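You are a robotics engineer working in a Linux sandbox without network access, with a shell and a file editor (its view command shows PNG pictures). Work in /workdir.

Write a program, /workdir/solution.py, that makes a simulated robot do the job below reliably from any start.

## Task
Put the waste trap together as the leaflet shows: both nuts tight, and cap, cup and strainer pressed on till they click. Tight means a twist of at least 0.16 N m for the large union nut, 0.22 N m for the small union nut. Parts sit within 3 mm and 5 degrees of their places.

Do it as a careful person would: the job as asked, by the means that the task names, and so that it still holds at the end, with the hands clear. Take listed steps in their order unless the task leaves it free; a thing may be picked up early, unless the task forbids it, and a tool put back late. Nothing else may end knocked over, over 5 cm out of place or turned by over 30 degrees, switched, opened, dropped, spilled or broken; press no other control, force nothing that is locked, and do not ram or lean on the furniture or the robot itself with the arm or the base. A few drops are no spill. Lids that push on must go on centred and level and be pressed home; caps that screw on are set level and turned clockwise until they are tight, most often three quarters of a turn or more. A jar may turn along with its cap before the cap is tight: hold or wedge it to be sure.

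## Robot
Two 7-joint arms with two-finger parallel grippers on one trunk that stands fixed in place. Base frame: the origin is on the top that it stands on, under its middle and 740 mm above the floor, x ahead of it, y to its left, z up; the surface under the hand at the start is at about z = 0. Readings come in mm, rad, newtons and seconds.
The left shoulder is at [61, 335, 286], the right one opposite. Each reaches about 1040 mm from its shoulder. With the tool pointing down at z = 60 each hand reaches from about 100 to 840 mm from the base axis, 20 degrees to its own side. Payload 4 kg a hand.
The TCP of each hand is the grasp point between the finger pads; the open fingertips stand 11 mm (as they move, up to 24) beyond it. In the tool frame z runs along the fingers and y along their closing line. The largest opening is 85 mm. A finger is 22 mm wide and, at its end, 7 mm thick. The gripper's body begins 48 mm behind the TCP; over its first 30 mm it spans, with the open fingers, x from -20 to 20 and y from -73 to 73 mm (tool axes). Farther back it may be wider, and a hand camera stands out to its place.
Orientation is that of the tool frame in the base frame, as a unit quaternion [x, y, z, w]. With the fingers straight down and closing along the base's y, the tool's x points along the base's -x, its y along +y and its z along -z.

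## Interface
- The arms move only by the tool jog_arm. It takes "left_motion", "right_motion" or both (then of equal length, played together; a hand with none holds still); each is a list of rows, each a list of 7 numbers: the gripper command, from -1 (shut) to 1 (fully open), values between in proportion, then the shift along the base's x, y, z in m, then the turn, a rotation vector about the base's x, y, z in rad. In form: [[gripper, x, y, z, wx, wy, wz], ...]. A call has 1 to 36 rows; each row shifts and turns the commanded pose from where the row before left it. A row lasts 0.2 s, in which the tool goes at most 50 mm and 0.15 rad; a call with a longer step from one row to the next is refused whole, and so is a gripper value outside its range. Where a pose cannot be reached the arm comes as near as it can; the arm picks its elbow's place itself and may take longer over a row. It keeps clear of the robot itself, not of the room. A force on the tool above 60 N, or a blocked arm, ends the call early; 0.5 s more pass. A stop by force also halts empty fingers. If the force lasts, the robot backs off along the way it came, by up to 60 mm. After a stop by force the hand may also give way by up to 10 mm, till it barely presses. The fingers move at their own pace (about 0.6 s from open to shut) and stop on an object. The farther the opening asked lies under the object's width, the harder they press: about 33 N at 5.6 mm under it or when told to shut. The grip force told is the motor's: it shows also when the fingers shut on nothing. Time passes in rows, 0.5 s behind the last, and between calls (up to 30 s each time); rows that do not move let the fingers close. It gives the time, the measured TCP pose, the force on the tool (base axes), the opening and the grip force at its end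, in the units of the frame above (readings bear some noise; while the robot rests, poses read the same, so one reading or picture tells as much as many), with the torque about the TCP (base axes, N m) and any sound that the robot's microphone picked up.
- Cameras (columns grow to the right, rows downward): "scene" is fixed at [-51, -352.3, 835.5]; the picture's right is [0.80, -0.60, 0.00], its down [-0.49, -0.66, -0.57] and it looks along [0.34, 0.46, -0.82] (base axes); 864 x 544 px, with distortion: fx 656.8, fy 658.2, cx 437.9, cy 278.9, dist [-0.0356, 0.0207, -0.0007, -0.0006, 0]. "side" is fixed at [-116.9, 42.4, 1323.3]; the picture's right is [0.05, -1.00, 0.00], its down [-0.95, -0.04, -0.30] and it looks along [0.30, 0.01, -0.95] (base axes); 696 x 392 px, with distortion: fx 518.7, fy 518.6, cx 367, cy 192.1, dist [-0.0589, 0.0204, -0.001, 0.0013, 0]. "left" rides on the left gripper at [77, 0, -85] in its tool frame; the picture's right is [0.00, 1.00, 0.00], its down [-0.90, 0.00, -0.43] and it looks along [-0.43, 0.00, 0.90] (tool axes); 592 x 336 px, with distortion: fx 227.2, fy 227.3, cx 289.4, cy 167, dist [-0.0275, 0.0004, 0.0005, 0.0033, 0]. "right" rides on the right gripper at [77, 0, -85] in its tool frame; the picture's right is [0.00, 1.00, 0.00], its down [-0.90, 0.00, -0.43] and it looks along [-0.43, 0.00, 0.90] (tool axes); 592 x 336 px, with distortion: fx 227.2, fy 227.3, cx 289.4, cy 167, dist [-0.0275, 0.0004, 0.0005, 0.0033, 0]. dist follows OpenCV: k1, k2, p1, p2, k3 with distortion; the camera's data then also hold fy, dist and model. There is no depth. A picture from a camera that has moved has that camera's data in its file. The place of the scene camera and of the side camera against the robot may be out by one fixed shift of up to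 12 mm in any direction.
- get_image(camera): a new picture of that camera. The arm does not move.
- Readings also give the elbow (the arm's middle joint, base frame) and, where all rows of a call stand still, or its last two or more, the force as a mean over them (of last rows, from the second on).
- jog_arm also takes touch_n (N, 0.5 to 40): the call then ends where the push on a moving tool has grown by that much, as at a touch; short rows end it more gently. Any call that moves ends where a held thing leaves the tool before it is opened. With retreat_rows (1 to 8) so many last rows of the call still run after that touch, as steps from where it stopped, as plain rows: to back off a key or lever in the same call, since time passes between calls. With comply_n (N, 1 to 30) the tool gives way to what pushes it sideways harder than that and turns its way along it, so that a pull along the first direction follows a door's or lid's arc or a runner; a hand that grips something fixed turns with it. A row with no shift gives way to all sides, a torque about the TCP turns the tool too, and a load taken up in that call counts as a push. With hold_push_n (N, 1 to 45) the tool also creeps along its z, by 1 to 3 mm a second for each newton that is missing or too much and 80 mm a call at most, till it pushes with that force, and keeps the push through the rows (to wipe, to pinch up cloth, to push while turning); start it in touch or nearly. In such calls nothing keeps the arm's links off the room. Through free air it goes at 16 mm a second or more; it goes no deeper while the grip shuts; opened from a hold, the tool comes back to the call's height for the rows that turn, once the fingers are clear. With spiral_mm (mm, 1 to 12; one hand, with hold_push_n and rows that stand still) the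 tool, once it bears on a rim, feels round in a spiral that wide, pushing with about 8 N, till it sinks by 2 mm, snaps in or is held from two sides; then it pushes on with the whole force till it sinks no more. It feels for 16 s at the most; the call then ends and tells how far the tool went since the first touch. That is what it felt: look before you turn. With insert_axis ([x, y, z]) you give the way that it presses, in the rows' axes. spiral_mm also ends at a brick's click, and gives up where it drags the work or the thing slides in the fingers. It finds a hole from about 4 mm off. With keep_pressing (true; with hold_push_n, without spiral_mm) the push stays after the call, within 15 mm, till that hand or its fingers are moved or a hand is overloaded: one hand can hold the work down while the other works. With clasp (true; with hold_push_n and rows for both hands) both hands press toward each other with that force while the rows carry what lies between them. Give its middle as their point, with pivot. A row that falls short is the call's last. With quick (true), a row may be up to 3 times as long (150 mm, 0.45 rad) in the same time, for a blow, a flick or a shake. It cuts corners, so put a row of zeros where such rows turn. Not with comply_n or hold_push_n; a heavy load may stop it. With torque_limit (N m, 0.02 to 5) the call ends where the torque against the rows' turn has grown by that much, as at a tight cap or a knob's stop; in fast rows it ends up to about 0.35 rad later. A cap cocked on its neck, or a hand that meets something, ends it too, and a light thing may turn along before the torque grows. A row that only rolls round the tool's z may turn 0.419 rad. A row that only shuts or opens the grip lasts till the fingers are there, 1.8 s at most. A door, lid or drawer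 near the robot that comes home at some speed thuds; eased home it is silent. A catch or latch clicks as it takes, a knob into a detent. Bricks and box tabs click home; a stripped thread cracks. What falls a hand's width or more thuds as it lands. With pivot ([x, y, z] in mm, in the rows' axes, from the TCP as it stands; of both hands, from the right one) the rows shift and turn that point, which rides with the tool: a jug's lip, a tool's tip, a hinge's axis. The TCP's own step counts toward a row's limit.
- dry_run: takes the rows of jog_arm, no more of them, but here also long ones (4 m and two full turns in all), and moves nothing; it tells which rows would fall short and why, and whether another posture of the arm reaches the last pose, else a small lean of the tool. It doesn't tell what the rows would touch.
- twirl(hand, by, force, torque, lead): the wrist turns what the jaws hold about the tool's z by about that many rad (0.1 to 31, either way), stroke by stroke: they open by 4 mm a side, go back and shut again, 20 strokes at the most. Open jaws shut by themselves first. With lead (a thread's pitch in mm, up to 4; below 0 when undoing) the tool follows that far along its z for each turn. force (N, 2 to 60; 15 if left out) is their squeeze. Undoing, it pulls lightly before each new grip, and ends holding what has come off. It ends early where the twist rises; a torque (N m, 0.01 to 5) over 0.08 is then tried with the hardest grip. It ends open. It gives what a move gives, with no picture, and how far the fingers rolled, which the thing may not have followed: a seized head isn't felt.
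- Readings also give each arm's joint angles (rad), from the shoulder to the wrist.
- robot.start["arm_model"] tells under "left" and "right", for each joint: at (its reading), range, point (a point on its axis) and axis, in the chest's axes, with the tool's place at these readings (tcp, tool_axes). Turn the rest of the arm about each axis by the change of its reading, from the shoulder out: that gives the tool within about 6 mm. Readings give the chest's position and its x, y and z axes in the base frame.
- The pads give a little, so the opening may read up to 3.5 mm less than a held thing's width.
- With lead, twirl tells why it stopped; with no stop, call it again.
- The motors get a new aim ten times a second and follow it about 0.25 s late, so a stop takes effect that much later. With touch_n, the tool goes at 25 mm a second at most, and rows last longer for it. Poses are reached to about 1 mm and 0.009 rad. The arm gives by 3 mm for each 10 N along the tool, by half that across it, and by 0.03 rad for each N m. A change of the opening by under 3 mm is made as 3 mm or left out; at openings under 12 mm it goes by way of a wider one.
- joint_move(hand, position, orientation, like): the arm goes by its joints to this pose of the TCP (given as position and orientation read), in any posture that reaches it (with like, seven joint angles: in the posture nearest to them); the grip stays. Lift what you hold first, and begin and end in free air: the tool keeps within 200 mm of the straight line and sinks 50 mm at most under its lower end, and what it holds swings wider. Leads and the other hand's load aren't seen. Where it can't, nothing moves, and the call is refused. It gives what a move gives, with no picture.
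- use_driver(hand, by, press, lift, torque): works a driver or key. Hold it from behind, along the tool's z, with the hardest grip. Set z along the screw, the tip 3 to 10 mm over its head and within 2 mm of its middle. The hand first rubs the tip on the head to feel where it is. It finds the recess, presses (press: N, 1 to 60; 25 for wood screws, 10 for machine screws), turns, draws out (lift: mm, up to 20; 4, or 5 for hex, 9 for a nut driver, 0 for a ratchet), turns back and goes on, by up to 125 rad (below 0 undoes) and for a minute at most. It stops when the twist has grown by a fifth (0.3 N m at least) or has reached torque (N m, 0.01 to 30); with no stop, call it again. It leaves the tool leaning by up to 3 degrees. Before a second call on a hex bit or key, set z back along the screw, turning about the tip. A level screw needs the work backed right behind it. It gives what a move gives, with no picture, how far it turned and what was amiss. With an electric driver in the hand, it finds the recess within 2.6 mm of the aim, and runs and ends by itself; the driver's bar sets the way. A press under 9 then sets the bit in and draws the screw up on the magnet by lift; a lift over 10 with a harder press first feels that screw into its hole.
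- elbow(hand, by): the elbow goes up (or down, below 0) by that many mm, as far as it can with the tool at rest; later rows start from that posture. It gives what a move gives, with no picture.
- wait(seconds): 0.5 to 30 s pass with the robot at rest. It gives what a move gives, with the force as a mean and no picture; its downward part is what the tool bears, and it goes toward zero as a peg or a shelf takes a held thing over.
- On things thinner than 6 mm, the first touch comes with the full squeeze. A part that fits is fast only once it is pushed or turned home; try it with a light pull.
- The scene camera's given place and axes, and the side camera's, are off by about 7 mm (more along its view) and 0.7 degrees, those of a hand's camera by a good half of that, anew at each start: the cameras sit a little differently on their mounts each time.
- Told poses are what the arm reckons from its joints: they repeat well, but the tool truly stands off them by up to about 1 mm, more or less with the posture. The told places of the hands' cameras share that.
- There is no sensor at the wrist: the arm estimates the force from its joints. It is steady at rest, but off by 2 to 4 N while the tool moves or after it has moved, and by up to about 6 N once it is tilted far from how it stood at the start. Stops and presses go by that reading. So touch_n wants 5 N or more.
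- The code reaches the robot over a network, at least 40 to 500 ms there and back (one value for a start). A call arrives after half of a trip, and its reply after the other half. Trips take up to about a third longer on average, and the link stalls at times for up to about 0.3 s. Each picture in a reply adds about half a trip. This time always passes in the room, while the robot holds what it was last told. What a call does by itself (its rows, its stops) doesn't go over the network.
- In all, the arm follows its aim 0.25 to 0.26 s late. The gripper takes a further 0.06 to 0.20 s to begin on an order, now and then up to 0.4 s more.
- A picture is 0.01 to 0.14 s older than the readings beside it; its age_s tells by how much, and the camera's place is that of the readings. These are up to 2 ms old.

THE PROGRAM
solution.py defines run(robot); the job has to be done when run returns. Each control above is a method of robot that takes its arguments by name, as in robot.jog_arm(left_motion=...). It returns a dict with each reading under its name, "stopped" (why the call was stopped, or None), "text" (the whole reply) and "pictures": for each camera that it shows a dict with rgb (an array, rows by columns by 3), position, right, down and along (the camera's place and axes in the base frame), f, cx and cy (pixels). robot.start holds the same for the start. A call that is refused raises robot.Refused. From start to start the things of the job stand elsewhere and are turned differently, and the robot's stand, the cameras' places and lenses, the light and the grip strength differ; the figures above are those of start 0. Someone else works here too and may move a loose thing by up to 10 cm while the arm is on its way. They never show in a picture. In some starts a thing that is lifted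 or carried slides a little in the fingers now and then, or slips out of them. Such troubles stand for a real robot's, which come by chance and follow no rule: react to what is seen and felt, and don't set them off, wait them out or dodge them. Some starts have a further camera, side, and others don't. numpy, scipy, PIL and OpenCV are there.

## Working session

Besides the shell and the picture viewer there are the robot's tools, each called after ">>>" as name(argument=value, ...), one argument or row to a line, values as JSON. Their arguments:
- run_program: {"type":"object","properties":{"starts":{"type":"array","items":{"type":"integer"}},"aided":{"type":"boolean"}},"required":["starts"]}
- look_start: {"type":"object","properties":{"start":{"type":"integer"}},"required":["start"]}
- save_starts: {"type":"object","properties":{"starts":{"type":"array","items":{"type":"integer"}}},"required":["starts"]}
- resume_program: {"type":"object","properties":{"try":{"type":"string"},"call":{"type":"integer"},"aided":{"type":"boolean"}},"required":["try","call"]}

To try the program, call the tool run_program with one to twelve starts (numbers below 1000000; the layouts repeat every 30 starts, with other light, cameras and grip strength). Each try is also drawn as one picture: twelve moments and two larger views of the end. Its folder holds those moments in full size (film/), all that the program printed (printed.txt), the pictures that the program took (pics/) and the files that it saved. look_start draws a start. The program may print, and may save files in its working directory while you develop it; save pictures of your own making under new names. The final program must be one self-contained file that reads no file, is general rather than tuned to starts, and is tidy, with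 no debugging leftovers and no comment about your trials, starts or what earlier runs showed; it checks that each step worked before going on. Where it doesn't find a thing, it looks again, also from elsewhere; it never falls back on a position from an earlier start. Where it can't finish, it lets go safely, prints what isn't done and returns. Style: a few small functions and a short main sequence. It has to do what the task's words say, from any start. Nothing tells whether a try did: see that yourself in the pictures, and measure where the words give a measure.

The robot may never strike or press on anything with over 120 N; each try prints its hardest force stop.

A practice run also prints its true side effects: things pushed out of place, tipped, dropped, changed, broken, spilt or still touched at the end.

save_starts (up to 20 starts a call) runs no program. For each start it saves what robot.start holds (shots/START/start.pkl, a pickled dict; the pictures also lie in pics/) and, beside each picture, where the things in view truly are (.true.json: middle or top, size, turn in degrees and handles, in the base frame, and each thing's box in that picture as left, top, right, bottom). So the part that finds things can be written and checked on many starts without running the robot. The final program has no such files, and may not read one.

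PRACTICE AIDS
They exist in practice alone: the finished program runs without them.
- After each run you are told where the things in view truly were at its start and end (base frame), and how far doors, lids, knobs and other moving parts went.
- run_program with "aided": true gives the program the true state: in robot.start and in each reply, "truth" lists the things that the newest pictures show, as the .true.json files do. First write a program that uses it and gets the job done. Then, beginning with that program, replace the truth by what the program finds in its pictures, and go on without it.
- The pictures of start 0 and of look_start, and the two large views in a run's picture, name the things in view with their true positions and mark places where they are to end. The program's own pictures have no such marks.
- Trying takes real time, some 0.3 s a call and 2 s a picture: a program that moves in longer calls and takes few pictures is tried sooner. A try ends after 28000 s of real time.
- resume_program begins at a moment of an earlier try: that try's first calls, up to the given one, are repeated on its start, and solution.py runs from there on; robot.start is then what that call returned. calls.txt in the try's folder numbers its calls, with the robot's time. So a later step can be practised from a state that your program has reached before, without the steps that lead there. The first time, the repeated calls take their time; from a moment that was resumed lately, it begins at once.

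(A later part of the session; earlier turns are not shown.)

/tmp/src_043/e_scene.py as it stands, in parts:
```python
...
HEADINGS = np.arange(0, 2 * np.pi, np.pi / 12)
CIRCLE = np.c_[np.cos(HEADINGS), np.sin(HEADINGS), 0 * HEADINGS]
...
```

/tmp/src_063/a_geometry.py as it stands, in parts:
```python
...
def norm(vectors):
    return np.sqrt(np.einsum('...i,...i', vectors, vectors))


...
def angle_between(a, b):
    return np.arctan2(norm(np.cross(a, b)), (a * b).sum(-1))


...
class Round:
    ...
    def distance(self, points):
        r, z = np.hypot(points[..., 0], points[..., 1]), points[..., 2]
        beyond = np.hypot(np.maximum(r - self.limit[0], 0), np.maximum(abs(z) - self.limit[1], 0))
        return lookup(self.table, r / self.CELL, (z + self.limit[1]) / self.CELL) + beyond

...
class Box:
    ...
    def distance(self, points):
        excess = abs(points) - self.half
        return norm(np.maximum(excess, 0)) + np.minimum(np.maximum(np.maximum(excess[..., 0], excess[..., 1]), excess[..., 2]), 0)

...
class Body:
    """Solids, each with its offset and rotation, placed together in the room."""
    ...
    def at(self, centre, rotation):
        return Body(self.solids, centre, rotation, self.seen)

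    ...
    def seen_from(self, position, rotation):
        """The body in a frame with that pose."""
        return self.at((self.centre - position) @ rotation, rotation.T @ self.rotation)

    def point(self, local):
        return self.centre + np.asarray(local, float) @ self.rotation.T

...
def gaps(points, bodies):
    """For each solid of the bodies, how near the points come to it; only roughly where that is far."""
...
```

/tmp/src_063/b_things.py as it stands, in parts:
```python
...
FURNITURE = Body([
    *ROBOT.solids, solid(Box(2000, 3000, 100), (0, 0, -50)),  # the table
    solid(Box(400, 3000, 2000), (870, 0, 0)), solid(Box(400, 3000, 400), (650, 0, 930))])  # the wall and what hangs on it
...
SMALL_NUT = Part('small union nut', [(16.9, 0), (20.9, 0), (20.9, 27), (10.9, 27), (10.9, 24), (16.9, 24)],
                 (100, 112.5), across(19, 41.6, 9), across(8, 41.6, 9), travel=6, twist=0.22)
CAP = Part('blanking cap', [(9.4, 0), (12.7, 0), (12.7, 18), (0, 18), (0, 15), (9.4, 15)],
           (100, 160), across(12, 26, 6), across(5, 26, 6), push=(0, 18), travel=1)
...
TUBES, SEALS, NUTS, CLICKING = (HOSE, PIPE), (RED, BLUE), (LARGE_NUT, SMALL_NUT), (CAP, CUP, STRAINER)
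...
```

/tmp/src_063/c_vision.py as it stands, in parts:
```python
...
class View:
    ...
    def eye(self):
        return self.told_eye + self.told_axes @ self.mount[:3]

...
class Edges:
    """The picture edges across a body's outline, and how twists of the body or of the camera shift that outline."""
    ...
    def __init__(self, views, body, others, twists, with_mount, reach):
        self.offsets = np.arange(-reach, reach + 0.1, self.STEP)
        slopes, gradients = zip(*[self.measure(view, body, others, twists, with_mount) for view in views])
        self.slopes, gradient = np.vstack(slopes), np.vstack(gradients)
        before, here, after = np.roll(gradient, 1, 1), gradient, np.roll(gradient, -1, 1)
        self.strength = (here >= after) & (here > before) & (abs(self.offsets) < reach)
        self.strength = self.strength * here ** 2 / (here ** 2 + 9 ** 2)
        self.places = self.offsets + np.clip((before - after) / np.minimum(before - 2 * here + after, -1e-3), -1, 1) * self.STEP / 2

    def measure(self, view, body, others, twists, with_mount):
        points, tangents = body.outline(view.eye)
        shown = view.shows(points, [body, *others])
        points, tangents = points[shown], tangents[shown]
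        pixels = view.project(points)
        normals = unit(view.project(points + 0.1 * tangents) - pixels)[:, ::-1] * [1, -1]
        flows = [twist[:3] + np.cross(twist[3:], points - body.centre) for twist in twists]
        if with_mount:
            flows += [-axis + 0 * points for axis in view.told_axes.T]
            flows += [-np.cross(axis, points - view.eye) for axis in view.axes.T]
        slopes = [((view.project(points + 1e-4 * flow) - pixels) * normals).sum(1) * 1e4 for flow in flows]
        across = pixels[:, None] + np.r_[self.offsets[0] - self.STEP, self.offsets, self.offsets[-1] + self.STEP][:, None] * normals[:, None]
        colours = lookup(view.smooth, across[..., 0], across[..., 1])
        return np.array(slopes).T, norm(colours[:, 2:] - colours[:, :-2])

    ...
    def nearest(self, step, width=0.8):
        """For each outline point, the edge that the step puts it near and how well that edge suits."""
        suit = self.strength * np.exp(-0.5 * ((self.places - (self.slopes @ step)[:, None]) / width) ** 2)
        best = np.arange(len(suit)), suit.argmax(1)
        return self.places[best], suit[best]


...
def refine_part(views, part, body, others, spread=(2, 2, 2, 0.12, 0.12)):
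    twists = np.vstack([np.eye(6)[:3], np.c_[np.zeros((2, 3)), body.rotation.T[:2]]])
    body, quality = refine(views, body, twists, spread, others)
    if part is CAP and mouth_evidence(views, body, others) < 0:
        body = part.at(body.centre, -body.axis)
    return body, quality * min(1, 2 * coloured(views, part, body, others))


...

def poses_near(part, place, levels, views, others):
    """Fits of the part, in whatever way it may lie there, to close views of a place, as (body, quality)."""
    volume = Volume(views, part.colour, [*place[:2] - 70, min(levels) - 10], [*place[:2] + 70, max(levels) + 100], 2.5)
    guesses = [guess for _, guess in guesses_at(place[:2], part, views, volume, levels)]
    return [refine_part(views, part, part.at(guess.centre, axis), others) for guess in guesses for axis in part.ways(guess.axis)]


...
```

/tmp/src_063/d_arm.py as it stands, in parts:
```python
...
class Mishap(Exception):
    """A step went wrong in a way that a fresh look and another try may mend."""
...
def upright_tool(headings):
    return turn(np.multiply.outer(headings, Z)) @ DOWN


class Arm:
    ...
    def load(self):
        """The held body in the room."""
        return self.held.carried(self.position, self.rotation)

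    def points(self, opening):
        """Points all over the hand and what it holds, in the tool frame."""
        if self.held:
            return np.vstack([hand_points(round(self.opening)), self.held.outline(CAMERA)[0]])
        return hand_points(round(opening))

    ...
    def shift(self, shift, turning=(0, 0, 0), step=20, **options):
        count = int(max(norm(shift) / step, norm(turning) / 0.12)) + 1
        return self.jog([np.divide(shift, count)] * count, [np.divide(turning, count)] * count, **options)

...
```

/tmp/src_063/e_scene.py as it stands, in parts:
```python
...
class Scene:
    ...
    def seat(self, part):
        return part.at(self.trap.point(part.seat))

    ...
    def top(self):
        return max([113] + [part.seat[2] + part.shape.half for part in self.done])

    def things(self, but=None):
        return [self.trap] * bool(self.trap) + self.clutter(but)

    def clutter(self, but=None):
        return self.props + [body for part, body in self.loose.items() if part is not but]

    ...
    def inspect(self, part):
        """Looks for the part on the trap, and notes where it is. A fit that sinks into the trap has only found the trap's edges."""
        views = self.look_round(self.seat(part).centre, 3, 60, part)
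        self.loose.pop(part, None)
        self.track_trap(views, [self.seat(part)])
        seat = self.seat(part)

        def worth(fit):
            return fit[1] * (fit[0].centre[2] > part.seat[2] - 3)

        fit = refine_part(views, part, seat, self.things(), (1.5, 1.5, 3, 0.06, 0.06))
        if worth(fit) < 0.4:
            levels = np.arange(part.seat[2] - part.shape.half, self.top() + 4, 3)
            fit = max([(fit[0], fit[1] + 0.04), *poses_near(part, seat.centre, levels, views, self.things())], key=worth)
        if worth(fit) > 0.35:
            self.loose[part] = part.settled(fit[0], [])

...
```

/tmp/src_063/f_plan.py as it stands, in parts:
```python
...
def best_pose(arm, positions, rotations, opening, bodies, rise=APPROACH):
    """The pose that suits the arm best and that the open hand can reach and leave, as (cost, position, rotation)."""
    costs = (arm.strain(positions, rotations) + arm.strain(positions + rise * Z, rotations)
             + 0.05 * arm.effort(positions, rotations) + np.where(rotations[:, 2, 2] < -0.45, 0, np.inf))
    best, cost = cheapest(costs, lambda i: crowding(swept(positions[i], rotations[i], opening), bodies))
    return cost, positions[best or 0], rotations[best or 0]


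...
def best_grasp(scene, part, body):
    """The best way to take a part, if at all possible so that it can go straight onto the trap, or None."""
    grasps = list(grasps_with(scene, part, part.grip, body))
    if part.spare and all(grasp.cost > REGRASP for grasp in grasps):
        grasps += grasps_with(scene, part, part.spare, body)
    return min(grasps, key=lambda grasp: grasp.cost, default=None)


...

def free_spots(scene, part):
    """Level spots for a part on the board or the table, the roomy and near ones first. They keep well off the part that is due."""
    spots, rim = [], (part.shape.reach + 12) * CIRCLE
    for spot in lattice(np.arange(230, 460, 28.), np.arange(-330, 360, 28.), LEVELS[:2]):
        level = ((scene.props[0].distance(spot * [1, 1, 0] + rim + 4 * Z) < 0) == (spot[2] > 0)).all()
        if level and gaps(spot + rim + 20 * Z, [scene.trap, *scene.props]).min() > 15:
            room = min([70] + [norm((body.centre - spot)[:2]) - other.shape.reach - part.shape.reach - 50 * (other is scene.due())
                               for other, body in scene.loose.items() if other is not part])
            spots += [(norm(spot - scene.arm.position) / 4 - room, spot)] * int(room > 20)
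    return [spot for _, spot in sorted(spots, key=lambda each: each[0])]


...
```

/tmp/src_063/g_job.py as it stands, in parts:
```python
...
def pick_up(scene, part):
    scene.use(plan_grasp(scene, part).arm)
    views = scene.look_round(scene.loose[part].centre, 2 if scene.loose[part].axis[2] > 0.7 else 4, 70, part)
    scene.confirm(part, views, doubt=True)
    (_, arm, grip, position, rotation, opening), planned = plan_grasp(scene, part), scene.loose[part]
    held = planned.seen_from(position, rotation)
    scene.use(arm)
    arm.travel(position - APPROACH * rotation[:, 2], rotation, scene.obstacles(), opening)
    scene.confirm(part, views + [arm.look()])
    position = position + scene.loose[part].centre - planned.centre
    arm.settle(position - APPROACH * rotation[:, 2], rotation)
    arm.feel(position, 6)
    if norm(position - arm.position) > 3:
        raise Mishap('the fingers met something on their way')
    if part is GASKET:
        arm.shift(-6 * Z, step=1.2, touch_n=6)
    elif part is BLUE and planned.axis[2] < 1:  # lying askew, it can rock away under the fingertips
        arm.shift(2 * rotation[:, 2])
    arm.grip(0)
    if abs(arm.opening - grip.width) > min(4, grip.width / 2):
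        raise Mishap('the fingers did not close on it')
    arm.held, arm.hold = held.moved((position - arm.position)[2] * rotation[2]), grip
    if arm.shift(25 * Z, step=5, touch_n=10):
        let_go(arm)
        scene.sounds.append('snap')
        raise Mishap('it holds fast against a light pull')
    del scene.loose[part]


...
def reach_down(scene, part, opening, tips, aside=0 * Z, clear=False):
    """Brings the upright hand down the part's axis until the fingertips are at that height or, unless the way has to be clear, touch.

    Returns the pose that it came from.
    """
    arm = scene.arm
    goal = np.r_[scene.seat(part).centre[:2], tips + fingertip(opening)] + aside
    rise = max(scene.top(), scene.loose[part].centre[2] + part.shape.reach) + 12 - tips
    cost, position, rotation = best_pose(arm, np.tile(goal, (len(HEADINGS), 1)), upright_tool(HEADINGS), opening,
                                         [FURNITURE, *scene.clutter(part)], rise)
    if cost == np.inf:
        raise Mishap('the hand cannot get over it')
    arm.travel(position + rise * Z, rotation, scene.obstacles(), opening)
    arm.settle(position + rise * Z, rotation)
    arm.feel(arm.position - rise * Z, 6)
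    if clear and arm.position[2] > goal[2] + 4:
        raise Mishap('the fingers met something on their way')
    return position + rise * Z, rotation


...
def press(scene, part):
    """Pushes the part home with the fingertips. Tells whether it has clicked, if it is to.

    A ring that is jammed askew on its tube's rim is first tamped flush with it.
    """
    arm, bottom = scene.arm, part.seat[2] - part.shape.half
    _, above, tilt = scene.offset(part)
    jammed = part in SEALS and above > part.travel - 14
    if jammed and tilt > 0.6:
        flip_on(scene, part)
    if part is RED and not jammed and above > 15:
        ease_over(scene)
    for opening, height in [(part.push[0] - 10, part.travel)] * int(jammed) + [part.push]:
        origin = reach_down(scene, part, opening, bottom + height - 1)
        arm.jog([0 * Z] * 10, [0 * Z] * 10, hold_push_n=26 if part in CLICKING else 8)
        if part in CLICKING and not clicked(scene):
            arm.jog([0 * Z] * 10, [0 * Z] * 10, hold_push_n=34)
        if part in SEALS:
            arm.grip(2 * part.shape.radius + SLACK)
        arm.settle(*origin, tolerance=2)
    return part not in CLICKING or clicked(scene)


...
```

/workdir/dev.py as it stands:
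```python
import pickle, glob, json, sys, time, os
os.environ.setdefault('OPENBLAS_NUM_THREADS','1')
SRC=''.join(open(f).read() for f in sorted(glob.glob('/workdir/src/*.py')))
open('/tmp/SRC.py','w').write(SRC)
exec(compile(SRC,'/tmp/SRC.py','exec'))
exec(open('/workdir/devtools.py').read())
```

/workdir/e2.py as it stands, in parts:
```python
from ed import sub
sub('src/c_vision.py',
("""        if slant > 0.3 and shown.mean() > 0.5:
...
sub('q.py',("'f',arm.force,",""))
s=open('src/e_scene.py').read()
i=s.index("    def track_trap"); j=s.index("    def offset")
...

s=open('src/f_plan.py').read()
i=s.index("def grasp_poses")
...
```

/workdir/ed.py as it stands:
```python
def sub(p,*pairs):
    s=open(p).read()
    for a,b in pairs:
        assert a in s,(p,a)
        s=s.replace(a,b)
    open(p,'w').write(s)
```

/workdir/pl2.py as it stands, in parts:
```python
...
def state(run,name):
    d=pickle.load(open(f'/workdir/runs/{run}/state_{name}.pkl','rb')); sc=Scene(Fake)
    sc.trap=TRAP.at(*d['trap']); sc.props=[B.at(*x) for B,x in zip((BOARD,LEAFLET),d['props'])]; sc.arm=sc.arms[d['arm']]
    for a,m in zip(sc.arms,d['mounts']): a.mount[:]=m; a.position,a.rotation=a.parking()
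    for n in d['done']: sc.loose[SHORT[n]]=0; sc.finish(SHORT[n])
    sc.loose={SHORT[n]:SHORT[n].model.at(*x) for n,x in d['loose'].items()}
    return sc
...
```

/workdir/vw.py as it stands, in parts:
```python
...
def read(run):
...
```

View /workdir/v/b.png

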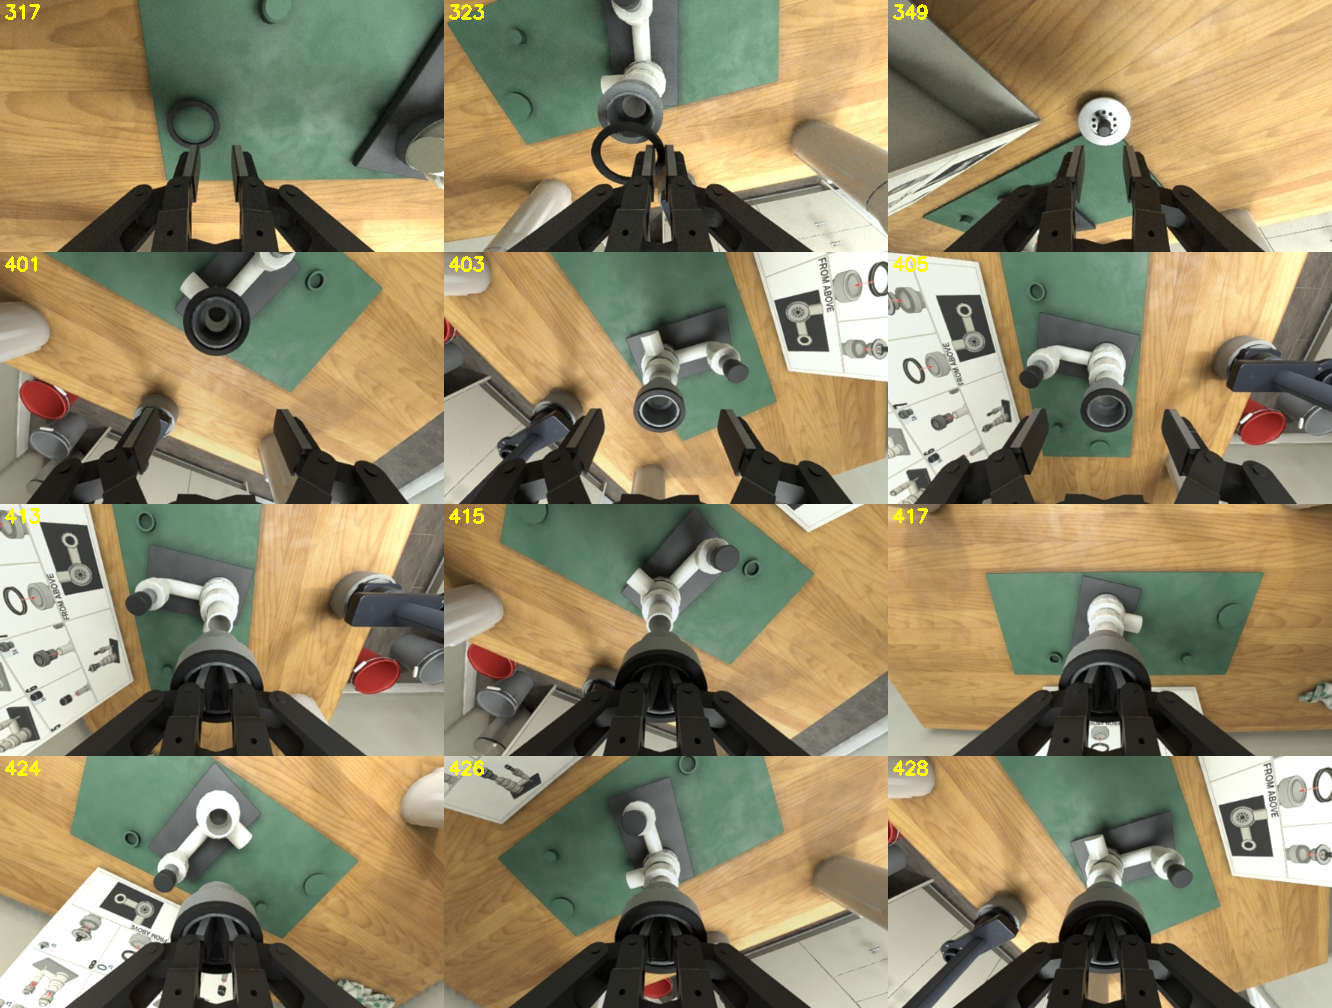

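View /workdir/v/a.png

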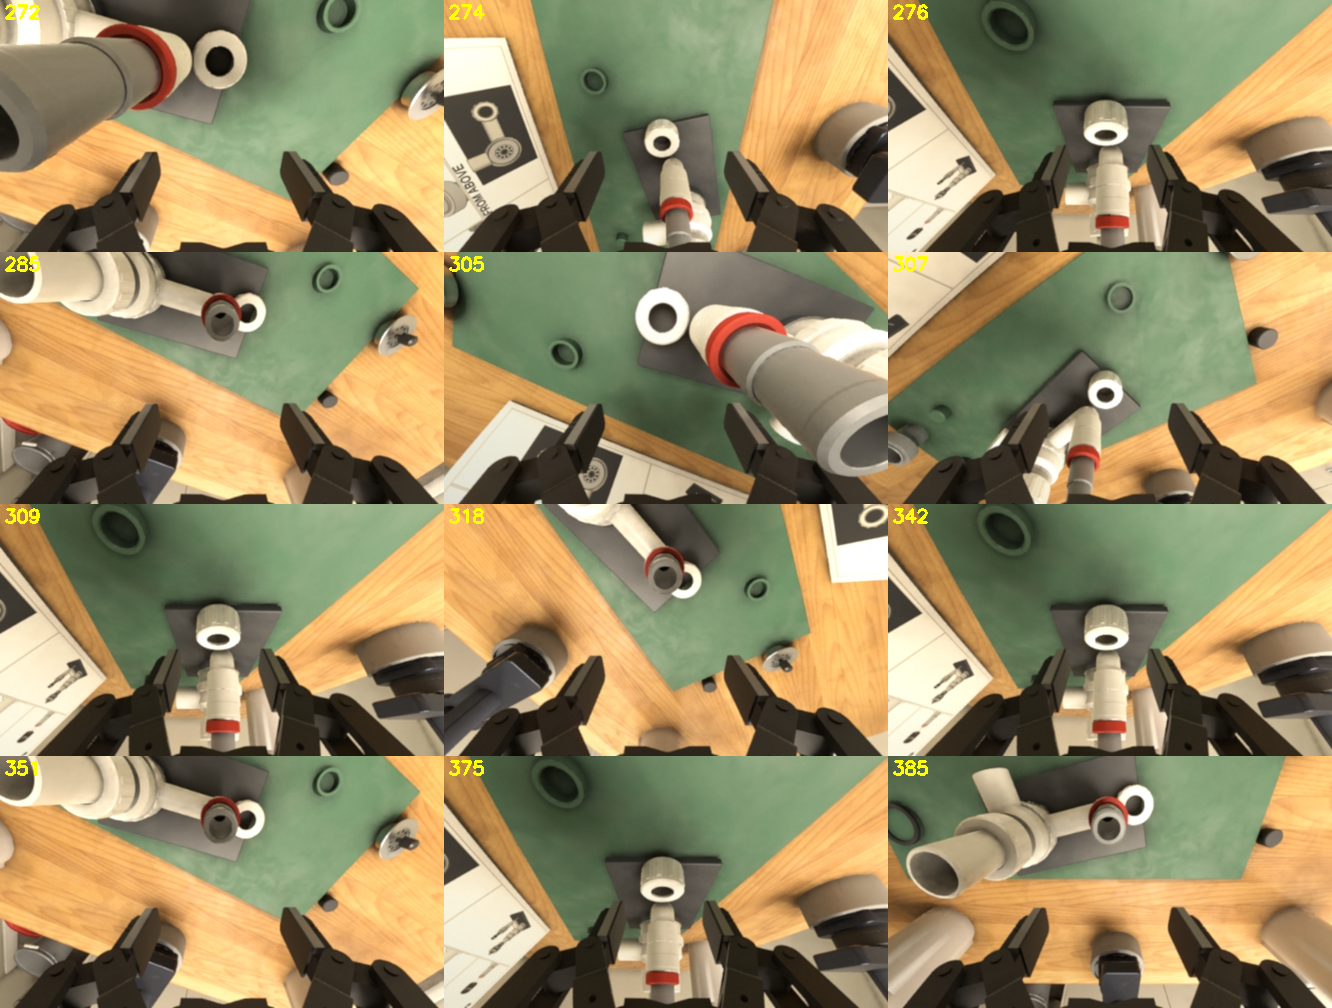

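```bash
cd /workdir; cat vw.py pl2.py | head -70; cat hooks.py | head -110; cat wrapper.py
```

```text
from dev import *
def read(run):
    f=open(f'/workdir/runs/{run}/views.pkl','rb'); V={}; F=[]; M={'left':np.zeros(6),'right':np.zeros(6)}; C={'left':[],'right':[]}
    while True:
        try: x=pickle.load(f)
        except Exception: break
        if x[0]=='fit': F.append(x[1:]); continue
        d=x[1]; V[d['n']]=d; M[d['side']][:]=d['mount']
    class L(dict):
        def __missing__(s,n):
            d=V[n]; v=View(d['pic'],M[d['side']],C[d['side']],Body(gripper(d['w']),d['P'],d['R'])); v.__dict__.update(n=n,tag=d['tag'],part=d['part'],truth=d['truth'],side=d['side'],w=d['w']); return v
    return L(),V,F
if __name__=='__main__':
    L,V,F=read(sys.argv[1]); ims=[]
    for n in map(int,sys.argv[2:]):
        v=L[n]; B=[]
        for ns,st,part,k,c,R,q in F:
            if n in ns and k==1 and part and 'survey' not in st: B=[SHORT[part].model.at(c,R)]
        ims.append(draw(v,B,box=(146,20,300,260),z=1.7)); cv2.putText(ims[-1],str(n),(5,20),0,.7,(0,255,255),2)
    sheet(ims,min(3,len(ims)))
from dev import *
class Fake:
    start=pickle.load(open('/workdir/shots/0/start.pkl','rb'))
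def state(run,name):
    d=pickle.load(open(f'/workdir/runs/{run}/state_{name}.pkl','rb')); sc=Scene(Fake)
    sc.trap=TRAP.at(*d['trap']); sc.props=[B.at(*x) for B,x in zip((BOARD,LEAFLET),d['props'])]; sc.arm=sc.arms[d['arm']]
    for a,m in zip(sc.arms,d['mounts']): a.mount[:]=m; a.position,a.rotation=a.parking()
    for n in d['done']: sc.loose[SHORT[n]]=0; sc.finish(SHORT[n])
    sc.loose={SHORT[n]:SHORT[n].model.at(*x) for n,x in d['loose'].items()}
    return sc
if __name__=='__main__':
    sc=state('043_start63','red'); body=sc.loose[RED]
    P,R,O,C=grasp_poses(RED,body)
    for i in range(4):
        hand=np.vstack([swept(P[i],R[i],O[i]),P[i]+hand_points(round(RED.grip.width+4))@R[i].T])
        print(np.degrees(angle_between(R[i][:,2],-Z)),O[i],gaps(hand,[body]),gaps(hand,sc.obstacles(RED)).min(), gaps(swept(P[i],R[i],O[i]),[body]))
    t=time.time(); print(plan_grasp(sc,RED)); print(time.time()-t)
    t=time.time(); plan_grasp(sc,CUP); print(time.time()-t)
import functools, traceback, inspect as _inspect
_LOG=open('log.txt','w',buffering=1); _PK=open('views.pkl','wb'); _S=dict(t=0,stack=[],n=0,truth={},scene=None,part=None,calls=0)
def log(*a): print(f"{_S['t']:6.1f}",' '*len(_S['stack']),*a,file=_LOG)
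def _fmt(x):
    if isinstance(x,Part): return NAME[x]
    if isinstance(x,Body): return f'<{x.centre.round(1)} t{tiltof(x)}>'
    if isinstance(x,Grasp): return f'G({x.arm.side} {x.position.round(1)} slant {np.degrees(angle_between(x.rotation[:,2],-Z)):.0f} open {x.opening:.0f} span {x.grip.span} h {x.grip.height} cost {x.cost:.1f} {x.arm.postures(x.position[None],x.rotation[None])[0]})'
    if isinstance(x,(tuple,)): return '('+', '.join(map(_fmt,x))+')'
    if isinstance(x,(float,np.floating)): return f'{x:.2f}'
    if isinstance(x,(bool,np.bool_,int,str)): return str(x)
    if isinstance(x,np.ndarray) and x.size<=9: return str(x.round(1).ravel())
    if isinstance(x,dict): return '{'+', '.join(f'{_fmt(k)}:{_fmt(v)}' for k,v in x.items())+'}'
    return ''
def _save(sc,part):
    pose=lambda b:(b.centre,b.rotation)
    pickle.dump(dict(trap=pose(sc.trap),props=[pose(b) for b in sc.props],loose={NAME[p]:pose(b) for p,b in sc.loose.items()},done=[NAME[p] for p in sc.done],mounts=[a.mount for a in sc.arms],arm=sc.arms.index(sc.arm)),open(f'state_{NAME[part]}.pkl','wb'))
def restore(robot,run,name):
    d=pickle.load(open(f'/workdir/runs/{run}/state_{name}.pkl','rb')); robot.start=robot.wait(seconds=0.5); sc=Scene(robot)
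    sc.trap=TRAP.at(*d['trap']); sc.props=[B.at(*x) for B,x in zip((BOARD,LEAFLET),d['props'])]; sc.arm=sc.arms[d['arm']]
    for a,m in zip(sc.arms,d['mounts']): a.mount[:]=m
    for n in d['done']: sc.loose[SHORT[n]]=0; sc.finish(SHORT[n])
    sc.loose={SHORT[n]:SHORT[n].model.at(*x) for n,x in d['loose'].items()}
    return sc
def resume(robot,run,name,last='strainer'):
    sc=restore(robot,run,name)
    for p in PARTS[PARTS.index(SHORT[name]):PARTS.index(SHORT[last])+1]:
        if not install(sc,p): break
    sc.use(None); print('done',[NAME[p] for p in sc.done])
def _wrap(f,name,enter=True):
    @functools.wraps(f)
    def g(*a,**k):
        for x in a:
            if isinstance(x,Scene): _S['scene']=x
            if isinstance(x,Part) and name=='install': _S['part']=x; _save(_S['scene'],x)
        if enter: log('>',name,*[s for s in map(_fmt,a) if s],f"[call {_S['calls']}]")
        _S['stack'].append(name)
        try: r=f(*a,**k)
        except Mishap as e: _S['stack'].pop(); log('!',name,e.args[0]); raise
        _S['stack'].pop()
        if _fmt(r): log('<',name,_fmt(r))
        return r
    return g
for _n in 'install advance recover pick_up put_on set_down line_up lower hook_on press screw square_up proof_twist flip_on ease_over'.split():
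    if _n in globals(): globals()[_n]=_wrap(globals()[_n],_n)
for _n in 'plan_grasp find_parts in_the_way agreement plan_parking seated engaged'.split():
    if _n in globals(): globals()[_n]=_wrap(globals()[_n],_n,False)
for _n in 'survey search calibrate confirm inspect track_trap track_top'.split(): setattr(Scene,_n,_wrap(getattr(Scene,_n),_n))
Scene.offset=_wrap(Scene.offset,'offset',False)
_refine=refine
def refine(views,body,twists,spread,others=(),mount=None,search=True):
    r,q=_refine(views,body,twists,spread,others,mount,search)
    if 'find_parts' not in _S['stack'] and 'agreement' not in _S['stack']:
        log(f'refine v{[v.n for v in views][-4:]} solids {len(body.solids)} {_fmt(r)} d{(r.centre-body.centre).round(1)} rot{np.degrees(turns_between(body.rotation,r.rotation)).round(1)} q {q:.2f}','' if mount is None else mount*[1,1,1,57,57,57])
        pickle.dump(('fit',[v.n for v in views],list(_S['stack']),_S['part'] and NAME[_S['part']],len(body.solids),r.centre,r.rotation,q),_PK); _PK.flush()
    return r,q
_note=Arm.note
def _note2(self,reply):
    _note(self,reply); _S['t']=reply['time_s']; _S['reply']=reply; _S['calls']+=reply['time_s']>0
    if reply['time_s']>0 and not reply.get('pictures'):
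        extra=[l[:160] for l in reply['text'].split('\n') if not l.startswith(('left_','right_','time_s','chest','left joints','right joints','truth','stops so far'))]
        log('.',self.side[0],self.position,'f',np.array(reply[self.side+'_ft_force']),'mz',reply[self.side+'_moment'][2],'w',self.opening,self.squeeze,'q3 %.1f q7 %.1f'%(self.joints[2],self.joints[6]),extra or '')
    return reply
Arm.note=_note2
_look=Arm.look
def _look2(self):
    rb=self.robot
    class P:
        def get_image(_,**k): _S['reply']=rb.get_image(**k); _S['calls']+=1; return _S['reply']
    self.robot=P(); v=_look(self); self.robot=rb; v.n=_S['n']; _S['n']+=1; r=_S['reply']; T={t['name']:t for t in r.get('truth',[])}; _S['truth'].update(T)
    pickle.dump(('view',dict(n=v.n,tag=list(_S['stack']),part=_S['part'] and NAME[_S['part']],side=self.side,pic=r['pictures'][self.side],P=self.position,R=self.rotation,w=self.opening,truth=T,mount=self.mount.copy())),_PK); _PK.flush()
    t=_S['part'] and T.get(_S['part'].name); tr=T.get('bottle trap')
    log('view',v.n,t and (t['centre'],t['tilt']) or '',tr and ('trap',true_trap(tr).centre.round(1),tr['yaw']) or '')
    return v
Arm.look=_look2
_run=run
def run(robot):
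    t=time.time()
    try: (globals().get('experiment') or _run)(robot)
    except Exception: log(traceback.format_exc()); print(traceback.format_exc()[-500:])
    print('sim',_S['t'],'real',round(time.time()-t),'cpu',round(time.process_time()),'views',_S['n'])
exec(open('/workdir/dev.py').read().replace("/tmp/SRC.py","SRC.py"))
exec(open('/workdir/hooks.py').read())
```

```bash
cd /workdir; for r in runs/059_*; do ./lgp $(basename $r) strainer 400 160 | grep -A60 '> inspect strainer' | grep -E 'solids 1 |inspect' | head -3 | tr '\n' '|' ; echo; done; ls runs | grep -E '^05[029]' | wc -l; ls runs/059_start292
```

```text
 920.2 > inspect strainer [call 336]| 933.1 refine v[94, 95, 96] solids 1 <[337.5 90.7 208.6] t1.2> d[-0.3 -0.6 -0.4] rot[-0.9 0.8 0. ] q 0.51 |
1344.0 > inspect strainer [call 559]|1355.1 refine v[202, 203, 204] solids 1 <[264.5 113.7 209.1] t1.8> d[-2. 0. 0.1] rot[-0.7 -1.7 0. ] q 0.58 |
 822.3 > inspect strainer [call 313]| 832.0 refine v[89, 90, 91] solids 1 <[223. 98.1 209.4] t1.3> d[-0. -0.2 0.4] rot[ 1.2 -0.6 0. ] q 0.56 |
 916.3 > inspect strainer [call 370]| 924.2 refine v[106, 107, 108] solids 1 <[241.2 123.9 208.6] t0.5> d[-0.3 -0.2 -0.4] rot[0.4 0.4 0. ] q 0.58 |
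 824.3 > inspect strainer [call 325]| 833.8 refine v[90, 91, 92] solids 1 <[366.2 -4.3 209.3] t1.2> d[0.5 0.2 0.3] rot[-0.9 0.8 0. ] q 0.53 |
 823.3 > inspect strainer [call 319]| 832.6 refine v[90, 91, 92] solids 1 <[344.6 -25.1 209. ] t0.8> d[-0.2 -0.1 -0. ] rot[ 0. -0.8 -0. ] q 0.54 |
 946.7 > inspect strainer [call 328]| 959.7 refine v[96, 97, 98] solids 1 <[346.1 0.4 209.1] t0.3> d[0.4 0.2 0.1] rot[ 0.3 0.1 -0. ] q 0.47 |
 801.3 > inspect strainer [call 318]| 809.8 refine v[90, 91, 92] solids 1 <[359.9 3. 209.6] t1.0> d[ 0.4 -0.1 0.6] rot[-0.3 -1. 0. ] q 0.61 |

 903.1 > inspect strainer [call 356]| 913.0 refine v[100, 101, 102] solids 1 <[257.2 117.3 210. ] t0.7> d[0.3 0.1 1. ] rot[-0.4 -0.6 0. ] q 0.56 |
 860.8 > inspect strainer [call 337]| 870.0 refine v[93, 94, 95] solids 1 <[225.6 111.8 208.9] t0.7> d[ 0.5 -0. -0.1] rot[ 0.5 -0.6 0. ] q 0.49 |
 924.8 > inspect strainer [call 332]| 935.9 refine v[92, 93, 94] solids 1 <[346.4 75.4 209.5] t0.7> d[-0.1 -0.1 0.5] rot[ 0.7 0.2 -0. ] q 0.53 |
36
SRC.py
calls.txt
film
film.png
log.txt
pics
printed.txt
solution.py
state_blue.pkl
state_cap.pkl
state_cup.pkl
state_gasket.pkl
state_hose.pkl
state_lnut.pkl
state_pipe.pkl
state_red.pkl
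state_snut.pkl
views.pkl
```

```bash
cd /workdir; cat > t48.py <<'E'
from vw import *
from pl2 import state
import glob,os
PREV=dict(red='hose',blue='pipe',lnut='blue',snut='red',cap='snut',cup='lnut',gasket='cup',strainer='gasket')
def novel(sc,part,views,body):
    class B(Body):
        def outline(s,eye):
            p,t=Body.outline(s,eye); k=sc.trap.distance(p)>3; return p[k],t[k]
    b=B(body.solids,body.centre,body.rotation)
    e=Edges(views,b,sc.things(),np.eye(6)[:3],False,3)
    return e.nearest(np.zeros(3),0.6)[1].mean() if len(e.slopes) else 0
def insp(sc,part,views):
    sc.loose.pop(part,None); seat=sc.seat(part)
    worth=lambda fit: fit[1]*(fit[0].centre[2]>part.seat[2]-3)
    fit=refine_part(views,part,seat,sc.things(),(1.5,1.5,3,.06,.06))
    if worth(fit)<0.4:
        levels=np.arange(part.seat[2]-part.shape.half,sc.top()+4,3)
        fit=max([(fit[0],fit[1]+.04),*poses_near(part,seat.centre,levels,views,sc.things())],key=worth)
    return f'{worth(fit):.2f}/{novel(sc,part,views,fit[0]):.2f}({fit[0].centre[2]-part.seat[2]:+.0f})'
runs=[os.path.basename(r) for r in sorted(glob.glob('runs/059_*'))][int(sys.argv[1])::2]
for run in runs:
    L,V,F=read(run); out=[]
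    def views(name):
        ns=[n for n in V if V[n]['part']==name and V[n]['tag'][-1:]==['inspect']][-3:]
        return [L[n] for n in ns]
    for name in sys.argv[2:]:
        try: sc=state(run,name)
        except Exception: continue
        a,b=views(PREV[name]),views(name)
        if a and b: out.append(f'{name} F {insp(sc,SHORT[name],a)} T {insp(sc,SHORT[name],b)}')
    print(run[-3:],' | '.join(out),flush=True)
E
export OMP_NUM_THREADS=1 OPENBLAS_NUM_THREADS=1; time (python t48.py 0 strainer gasket cup cap > /tmp/a0 2>&1 & python t48.py 1 strainer gasket cup cap > /tmp/a1 2>&1; wait); cat /tmp/a0 /tmp/a1
```

```text
262 strainer F 0.48/0.14(-3) T 0.51/0.50(-0) | gasket F 0.00/0.00(-3) T 0.60/0.61(+2) | cup F 0.23/0.19(+4) T 0.54/0.56(+1) | cap F 0.33/0.35(+5) T 0.66/0.66(+0)
279 strainer F 0.00/0.18(-4) T 0.56/0.53(+0) | gasket F 0.00/0.00(-3) T 0.54/0.55(+1) | cup F 0.22/0.18(+4) T 0.51/0.53(+1) | cap F 0.31/0.23(-1) T 0.64/0.64(+0)
284 strainer F 0.27/0.25(-0) T 0.53/0.52(+0) | gasket F 0.00/0.00(-3) T 0.56/0.55(+2) | cup F 0.25/0.21(+4) T 0.52/0.54(+1) | cap F 0.33/0.27(+1) T 0.65/0.68(+0)
289 strainer F 0.00/0.13(-3) T 0.46/0.44(+0) | gasket F 0.00/0.00(-4) T 0.56/0.56(+1) | cup F 0.27/0.28(+22) T 0.50/0.52(+1) | cap F 0.33/0.25(+3) T 0.67/0.65(+1)
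292 gasket F 0.00/0.00(-4) T 0.00/0.00(-4) | cup F 0.21/0.16(+3) T 0.56/0.59(+1) | cap F 0.28/0.17(-1) T 0.70/0.71(+1)
296 strainer F 0.23/0.23(+5) T 0.49/0.43(-0) | gasket F 0.00/0.00(-4) T 0.50/0.51(+1) | cup F 0.19/0.17(+4) T 0.52/0.54(+1) | cap F 0.41/0.39(+26) T 0.65/0.65(+0)
273 strainer F 0.00/0.15(-3) T 0.58/0.56(+0) | gasket F 0.00/0.00(-3) T 0.61/0.61(+1) | cup F 0.26/0.25(+10) T 0.50/0.52(+1)
283 strainer F 0.00/0.13(-3) T 0.57/0.45(-0) | gasket F 0.00/0.00(-3) T 0.54/0.55(+1) | cup F 0.22/0.19(+3) T 0.41/0.43(+1) | cap F 0.26/0.17(+1) T 0.59/0.59(+0)
286 strainer F 0.47/0.13(-3) T 0.54/0.49(-0) | gasket F 0.00/0.00(-3) T 0.61/0.61(+2) | cup F 0.26/0.26(+12) T 0.55/0.58(+1) | cap F 0.35/0.31(+2) T 0.60/0.60(+1)
291 strainer F 0.22/0.17(+7) T 0.62/0.62(+1) | gasket F 0.52/0.00(-3) T 0.63/0.63(+1) | cup F 0.25/0.21(+4) T 0.53/0.55(+2) | cap F 0.44/0.35(+7) T 0.69/0.67(+1)
294 strainer F 0.26/0.24(+3) T 0.55/0.55(+1) | gasket F 0.00/0.00(-3) T 0.52/0.50(+1) | cup F 0.19/0.17(+5) T 0.49/0.51(+1) | cap F 0.26/0.19(+0) T 0.71/0.70(+1)
299 strainer F 0.27/0.23(+7) T 0.53/0.52(+0) | gasket F 0.00/0.00(-4) T 0.58/0.58(+2) | cup F 0.24/0.21(+4) T 0.50/0.52(+1) | cap F 0.29/0.30(+34) T 0.66/0.65(+1)
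real	0m36.256s
user	1m8.683s
sys	0m1.434s
```

```bash
cd /workdir; export OMP_NUM_THREADS=1 OPENBLAS_NUM_THREADS=1; time (python t48.py 0 red blue lnut snut > /tmp/a0 2>&1 & python t48.py 1 red blue lnut snut > /tmp/a1 2>&1; wait); cat /tmp/a0 /tmp/a1
```

```text
262 red F 0.00/0.00(-7) T 0.52/0.37(+2) | blue F 0.00/0.52(-5) T 0.64/0.46(+2) | lnut F 0.34/0.30(+34) T 0.55/0.53(+0) | snut F 0.21/0.20(+21) T 0.50/0.47(+1)
279 red F 0.00/0.00(-8) T 0.62/0.62(+1) | blue F 0.00/0.33(-6) T 0.63/0.46(+0) | lnut F 0.33/0.22(+3) T 0.58/0.61(-0) | snut F 0.34/0.32(+21) T 0.60/0.59(+0)
284 red F 0.04/0.47(-3) T 0.66/0.56(+1) | blue F 0.04/0.43(-3) T 0.64/0.55(+1) | lnut F 0.32/0.23(-2) T 0.51/0.49(+0) | snut F 0.31/0.32(+30) T 0.61/0.59(-0)
289 red F 0.00/0.57(-3) T 0.57/0.43(+1) | blue F 0.01/0.24(+40) T 0.61/0.44(+1) | lnut F 0.33/0.25(+1) T 0.62/0.63(+0) | snut F 0.27/0.13(-2) T 0.54/0.50(+0)
292 red F 0.00/0.51(-4) T 0.57/0.46(+1) | blue F 0.00/0.49(-4) T 0.65/0.43(+1) | lnut F 0.31/0.20(+0) T 0.58/0.57(+0) | snut F 0.24/0.22(+23) T 0.51/0.47(+0)
296 red F 0.00/0.00(-8) T 0.57/0.66(+1) | blue F 0.00/0.47(-4) T 0.61/0.43(+1) | lnut F 0.30/0.29(+35) T 0.55/0.55(-0) | snut F 0.27/0.20(+14) T 0.60/0.56(-0)
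273 red F 0.00/0.00(-9) T 0.63/0.56(-1) | blue F 0.00/0.46(-7) T 0.65/0.49(+2) | lnut F 0.34/0.20(-1) T 0.55/0.56(-0) | snut F 0.26/0.23(+7) T 0.32/0.32(+86)
283 red F 0.00/0.00(-7) T 0.48/0.44(+2) | blue F 0.00/0.46(-5) T 0.60/0.41(+1) | lnut F 0.33/0.17(-0) T 0.55/0.55(-0) | snut F 0.21/0.19(+33) T 0.57/0.53(+0)
286 red F 0.04/0.51(-2) T 0.60/0.50(+0) | blue F 0.04/0.44(-3) T 0.60/0.42(+1) | lnut F 0.33/0.31(+33) T 0.57/0.53(-0) | snut F 0.33/0.33(+51) T 0.63/0.61(+0)
291 red F 0.00/0.47(-5) T 0.65/0.60(+1) | blue F 0.00/0.48(-4) T 0.64/0.46(+1) | lnut F 0.39/0.37(+34) T 0.60/0.58(-0) | snut F 0.26/0.13(-3) T 0.63/0.63(+0)
294 red F 0.04/0.49(-2) T 0.62/0.62(+1) | blue F 0.04/0.48(-2) T 0.61/0.44(+1) | lnut F 0.27/0.25(+35) T 0.54/0.53(+1) | snut F 0.22/0.18(+24) T 0.53/0.52(+0)
299 red F 0.00/0.54(-4) T 0.60/0.61(-1) | blue F 0.00/0.46(-5) T 0.65/0.51(+1) | lnut F 0.33/0.29(+34) T 0.58/0.57(+1) | snut F 0.24/0.19(+9) T 0.60/0.58(+0)
real	0m36.423s
user	1m8.668s
sys	0m1.227s
```

```bash
cd /workdir; cat > /tmp/e.py <<'E'
import sys; sys.path.insert(0,'/workdir')
from ed import sub
sub('src/c_vision.py',
("""        slopes, gradients = zip(*[self.measure(view, body, others, twists, with_mount) for view in views])
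        self.slopes, gradient = np.vstack(slopes), np.vstack(gradients)
""","""        self.points, self.slopes, gradient = map(np.vstack, zip(*[self.measure(view, body, others, twists, with_mount) for view in views]))
"""),
("return np.array(slopes).T, norm(colours","return points, np.array(slopes).T, norm(colours"),
('''def poses_near(''','''def stands_out(views, body, base):
    """Whether the views show a body's outline also where it is clear of its base, whose edges can pass for its own."""
    edges = Edges(views, body, [base], np.eye(6)[:3], False, 3)
    clear = base.distance(edges.points) > 3
    return edges.nearest(np.zeros(3), 0.6)[1][clear].sum() > 0.3 * clear.sum()


def poses_near('''))
sub('src/e_scene.py',
("""        seat = self.seat(part)

        def worth(fit):
            return fit[1] * (fit[0].centre[2] > part.seat[2] - 3)
""","""        seat, least = self.seat(part), 0.48 if part is CAP else 0.35  # the bare hose looks much like the cap

        def worth(fit):
            return fit[1] * (fit[1] > 0 and fit[0].centre[2] > part.seat[2] - 3 and stands_out(views, fit[0], self.trap))
"""),
("if worth(fit) < 0.4:","if worth(fit) < least + 0.05:"),
("if worth(fit) > 0.35:","if worth(fit) > least:"))
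sub('src/f_plan.py',
('''def free_spots(''','''def plan_lift(scene):
    """The way up with a part that has just been taken. It slants where the part lies under the trap's pipes."""
    arm = scene.arm
    column = arm.position + arm.points(0) @ arm.rotation.T + np.outer(range(25, 100, 12), Z)[:, None]
    sidesteps = np.vstack([0 * Z, 8 * CIRCLE, 16 * CIRCLE, 24 * CIRCLE]) if arm.load().centre[2] < 60 else [0 * Z]
    return 25 * Z + max(sidesteps, key=lambda step: min(4, gaps(column.reshape(-1, 3) + step, [scene.trap]).min()))


def free_spots('''))
sub('src/g_job.py',
("if arm.shift(25 * Z, step=5, touch_n=10):","if arm.shift(plan_lift(scene), step=5, touch_n=10):"),
("""    cost, position, rotation = best_pose(arm, np.tile(goal, (len(HEADINGS), 1)), upright_tool(HEADINGS), opening,
                                         [FURNITURE, *scene.clutter(part)], rise)
""","""    cost, position, rotation = best_pose(arm, np.tile(goal, (len(HEADINGS), 1)), upright_tool(HEADINGS), opening,
                                         [FURNITURE, *scene.props], rise)
"""),
("""        origin = reach_down(scene, part, opening, bottom + height - 1)
""","""        origin = reach_down(scene, part, opening, bottom + height - 1)
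        if part in CLICKING and not arm.shift(-12 * Z, step=1.2, touch_n=5):
            raise Mishap('the fingers do not find it on the trap')
"""))
E
python /tmp/e.py; awk 'length>141' src/*.py; cat > t49.py <<'E'
from vw import *
from pl2 import state
sc=state('059_start284','snut'); del sc.loose[SMALL_NUT]
for loc in [(130,0),(135,8),(139,0),(100,33),(65,30),(50,-40),(0,-56),(-55,20),(30,58)]:
    body=SMALL_NUT.at(sc.trap.point((*loc,16+13.5))); sc.loose[SMALL_NUT]=body
    g=best_grasp(sc,SMALL_NUT,body)
    if not g: print(loc,'no grasp'); continue
    a=sc.arm=g.arm; a.position,a.rotation,a.opening=g.position,g.rotation,41.6; a.held=body.seen_from(g.position,g.rotation)
    t=time.time(); w=plan_lift(sc); pts=a.position+a.points(0)@a.rotation.T
    print(loc,'slant',round(np.degrees(angle_between(g.rotation[:,2],-Z))),'lift',(w@sc.trap.rotation).round(),[round(min(gaps(pts+k*ww,[sc.trap]).min() for k in np.linspace(.2,1,9)),1) for ww in (25*Z,w)],round(time.time()-t,2)); a.held=None
E
python t49.py; grep -n "def insp" -A8 t48.py | head -3
```

```text
(130, 0) slant 15 lift [  9. -13.  25.] [-5.8, -1.1] 0.67
(135, 8) slant 15 lift [ 6. -5. 25.] [0.0, 1.7] 0.41
(139, 0) slant 15 lift [ 3. -8. 25.] [3.2, 3.8] 0.39
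(100, 33) slant 30 lift [ 1.  8. 25.] [-2.9, 1.0] 0.6
(65, 30) no grasp
(50, -40) slant 30 lift [ 0.  0. 25.] [5.0, 5.0] 0.76
(0, -56) slant 15 lift [-8. -1. 25.] [3.1, 3.3] 0.61
(-55, 20) slant 0 lift [-24.  -2.  25.] [2.3, -0.5] 0.51
(30, 58) slant 15 lift [16.  1. 25.] [-6.1, 3.3] 1.24
12:def insp(sc,part,views):
13-    sc.loose.pop(part,None); seat=sc.seat(part)
14-    worth=lambda fit: fit[1]*(fit[0].centre[2]>part.seat[2]-3)
```

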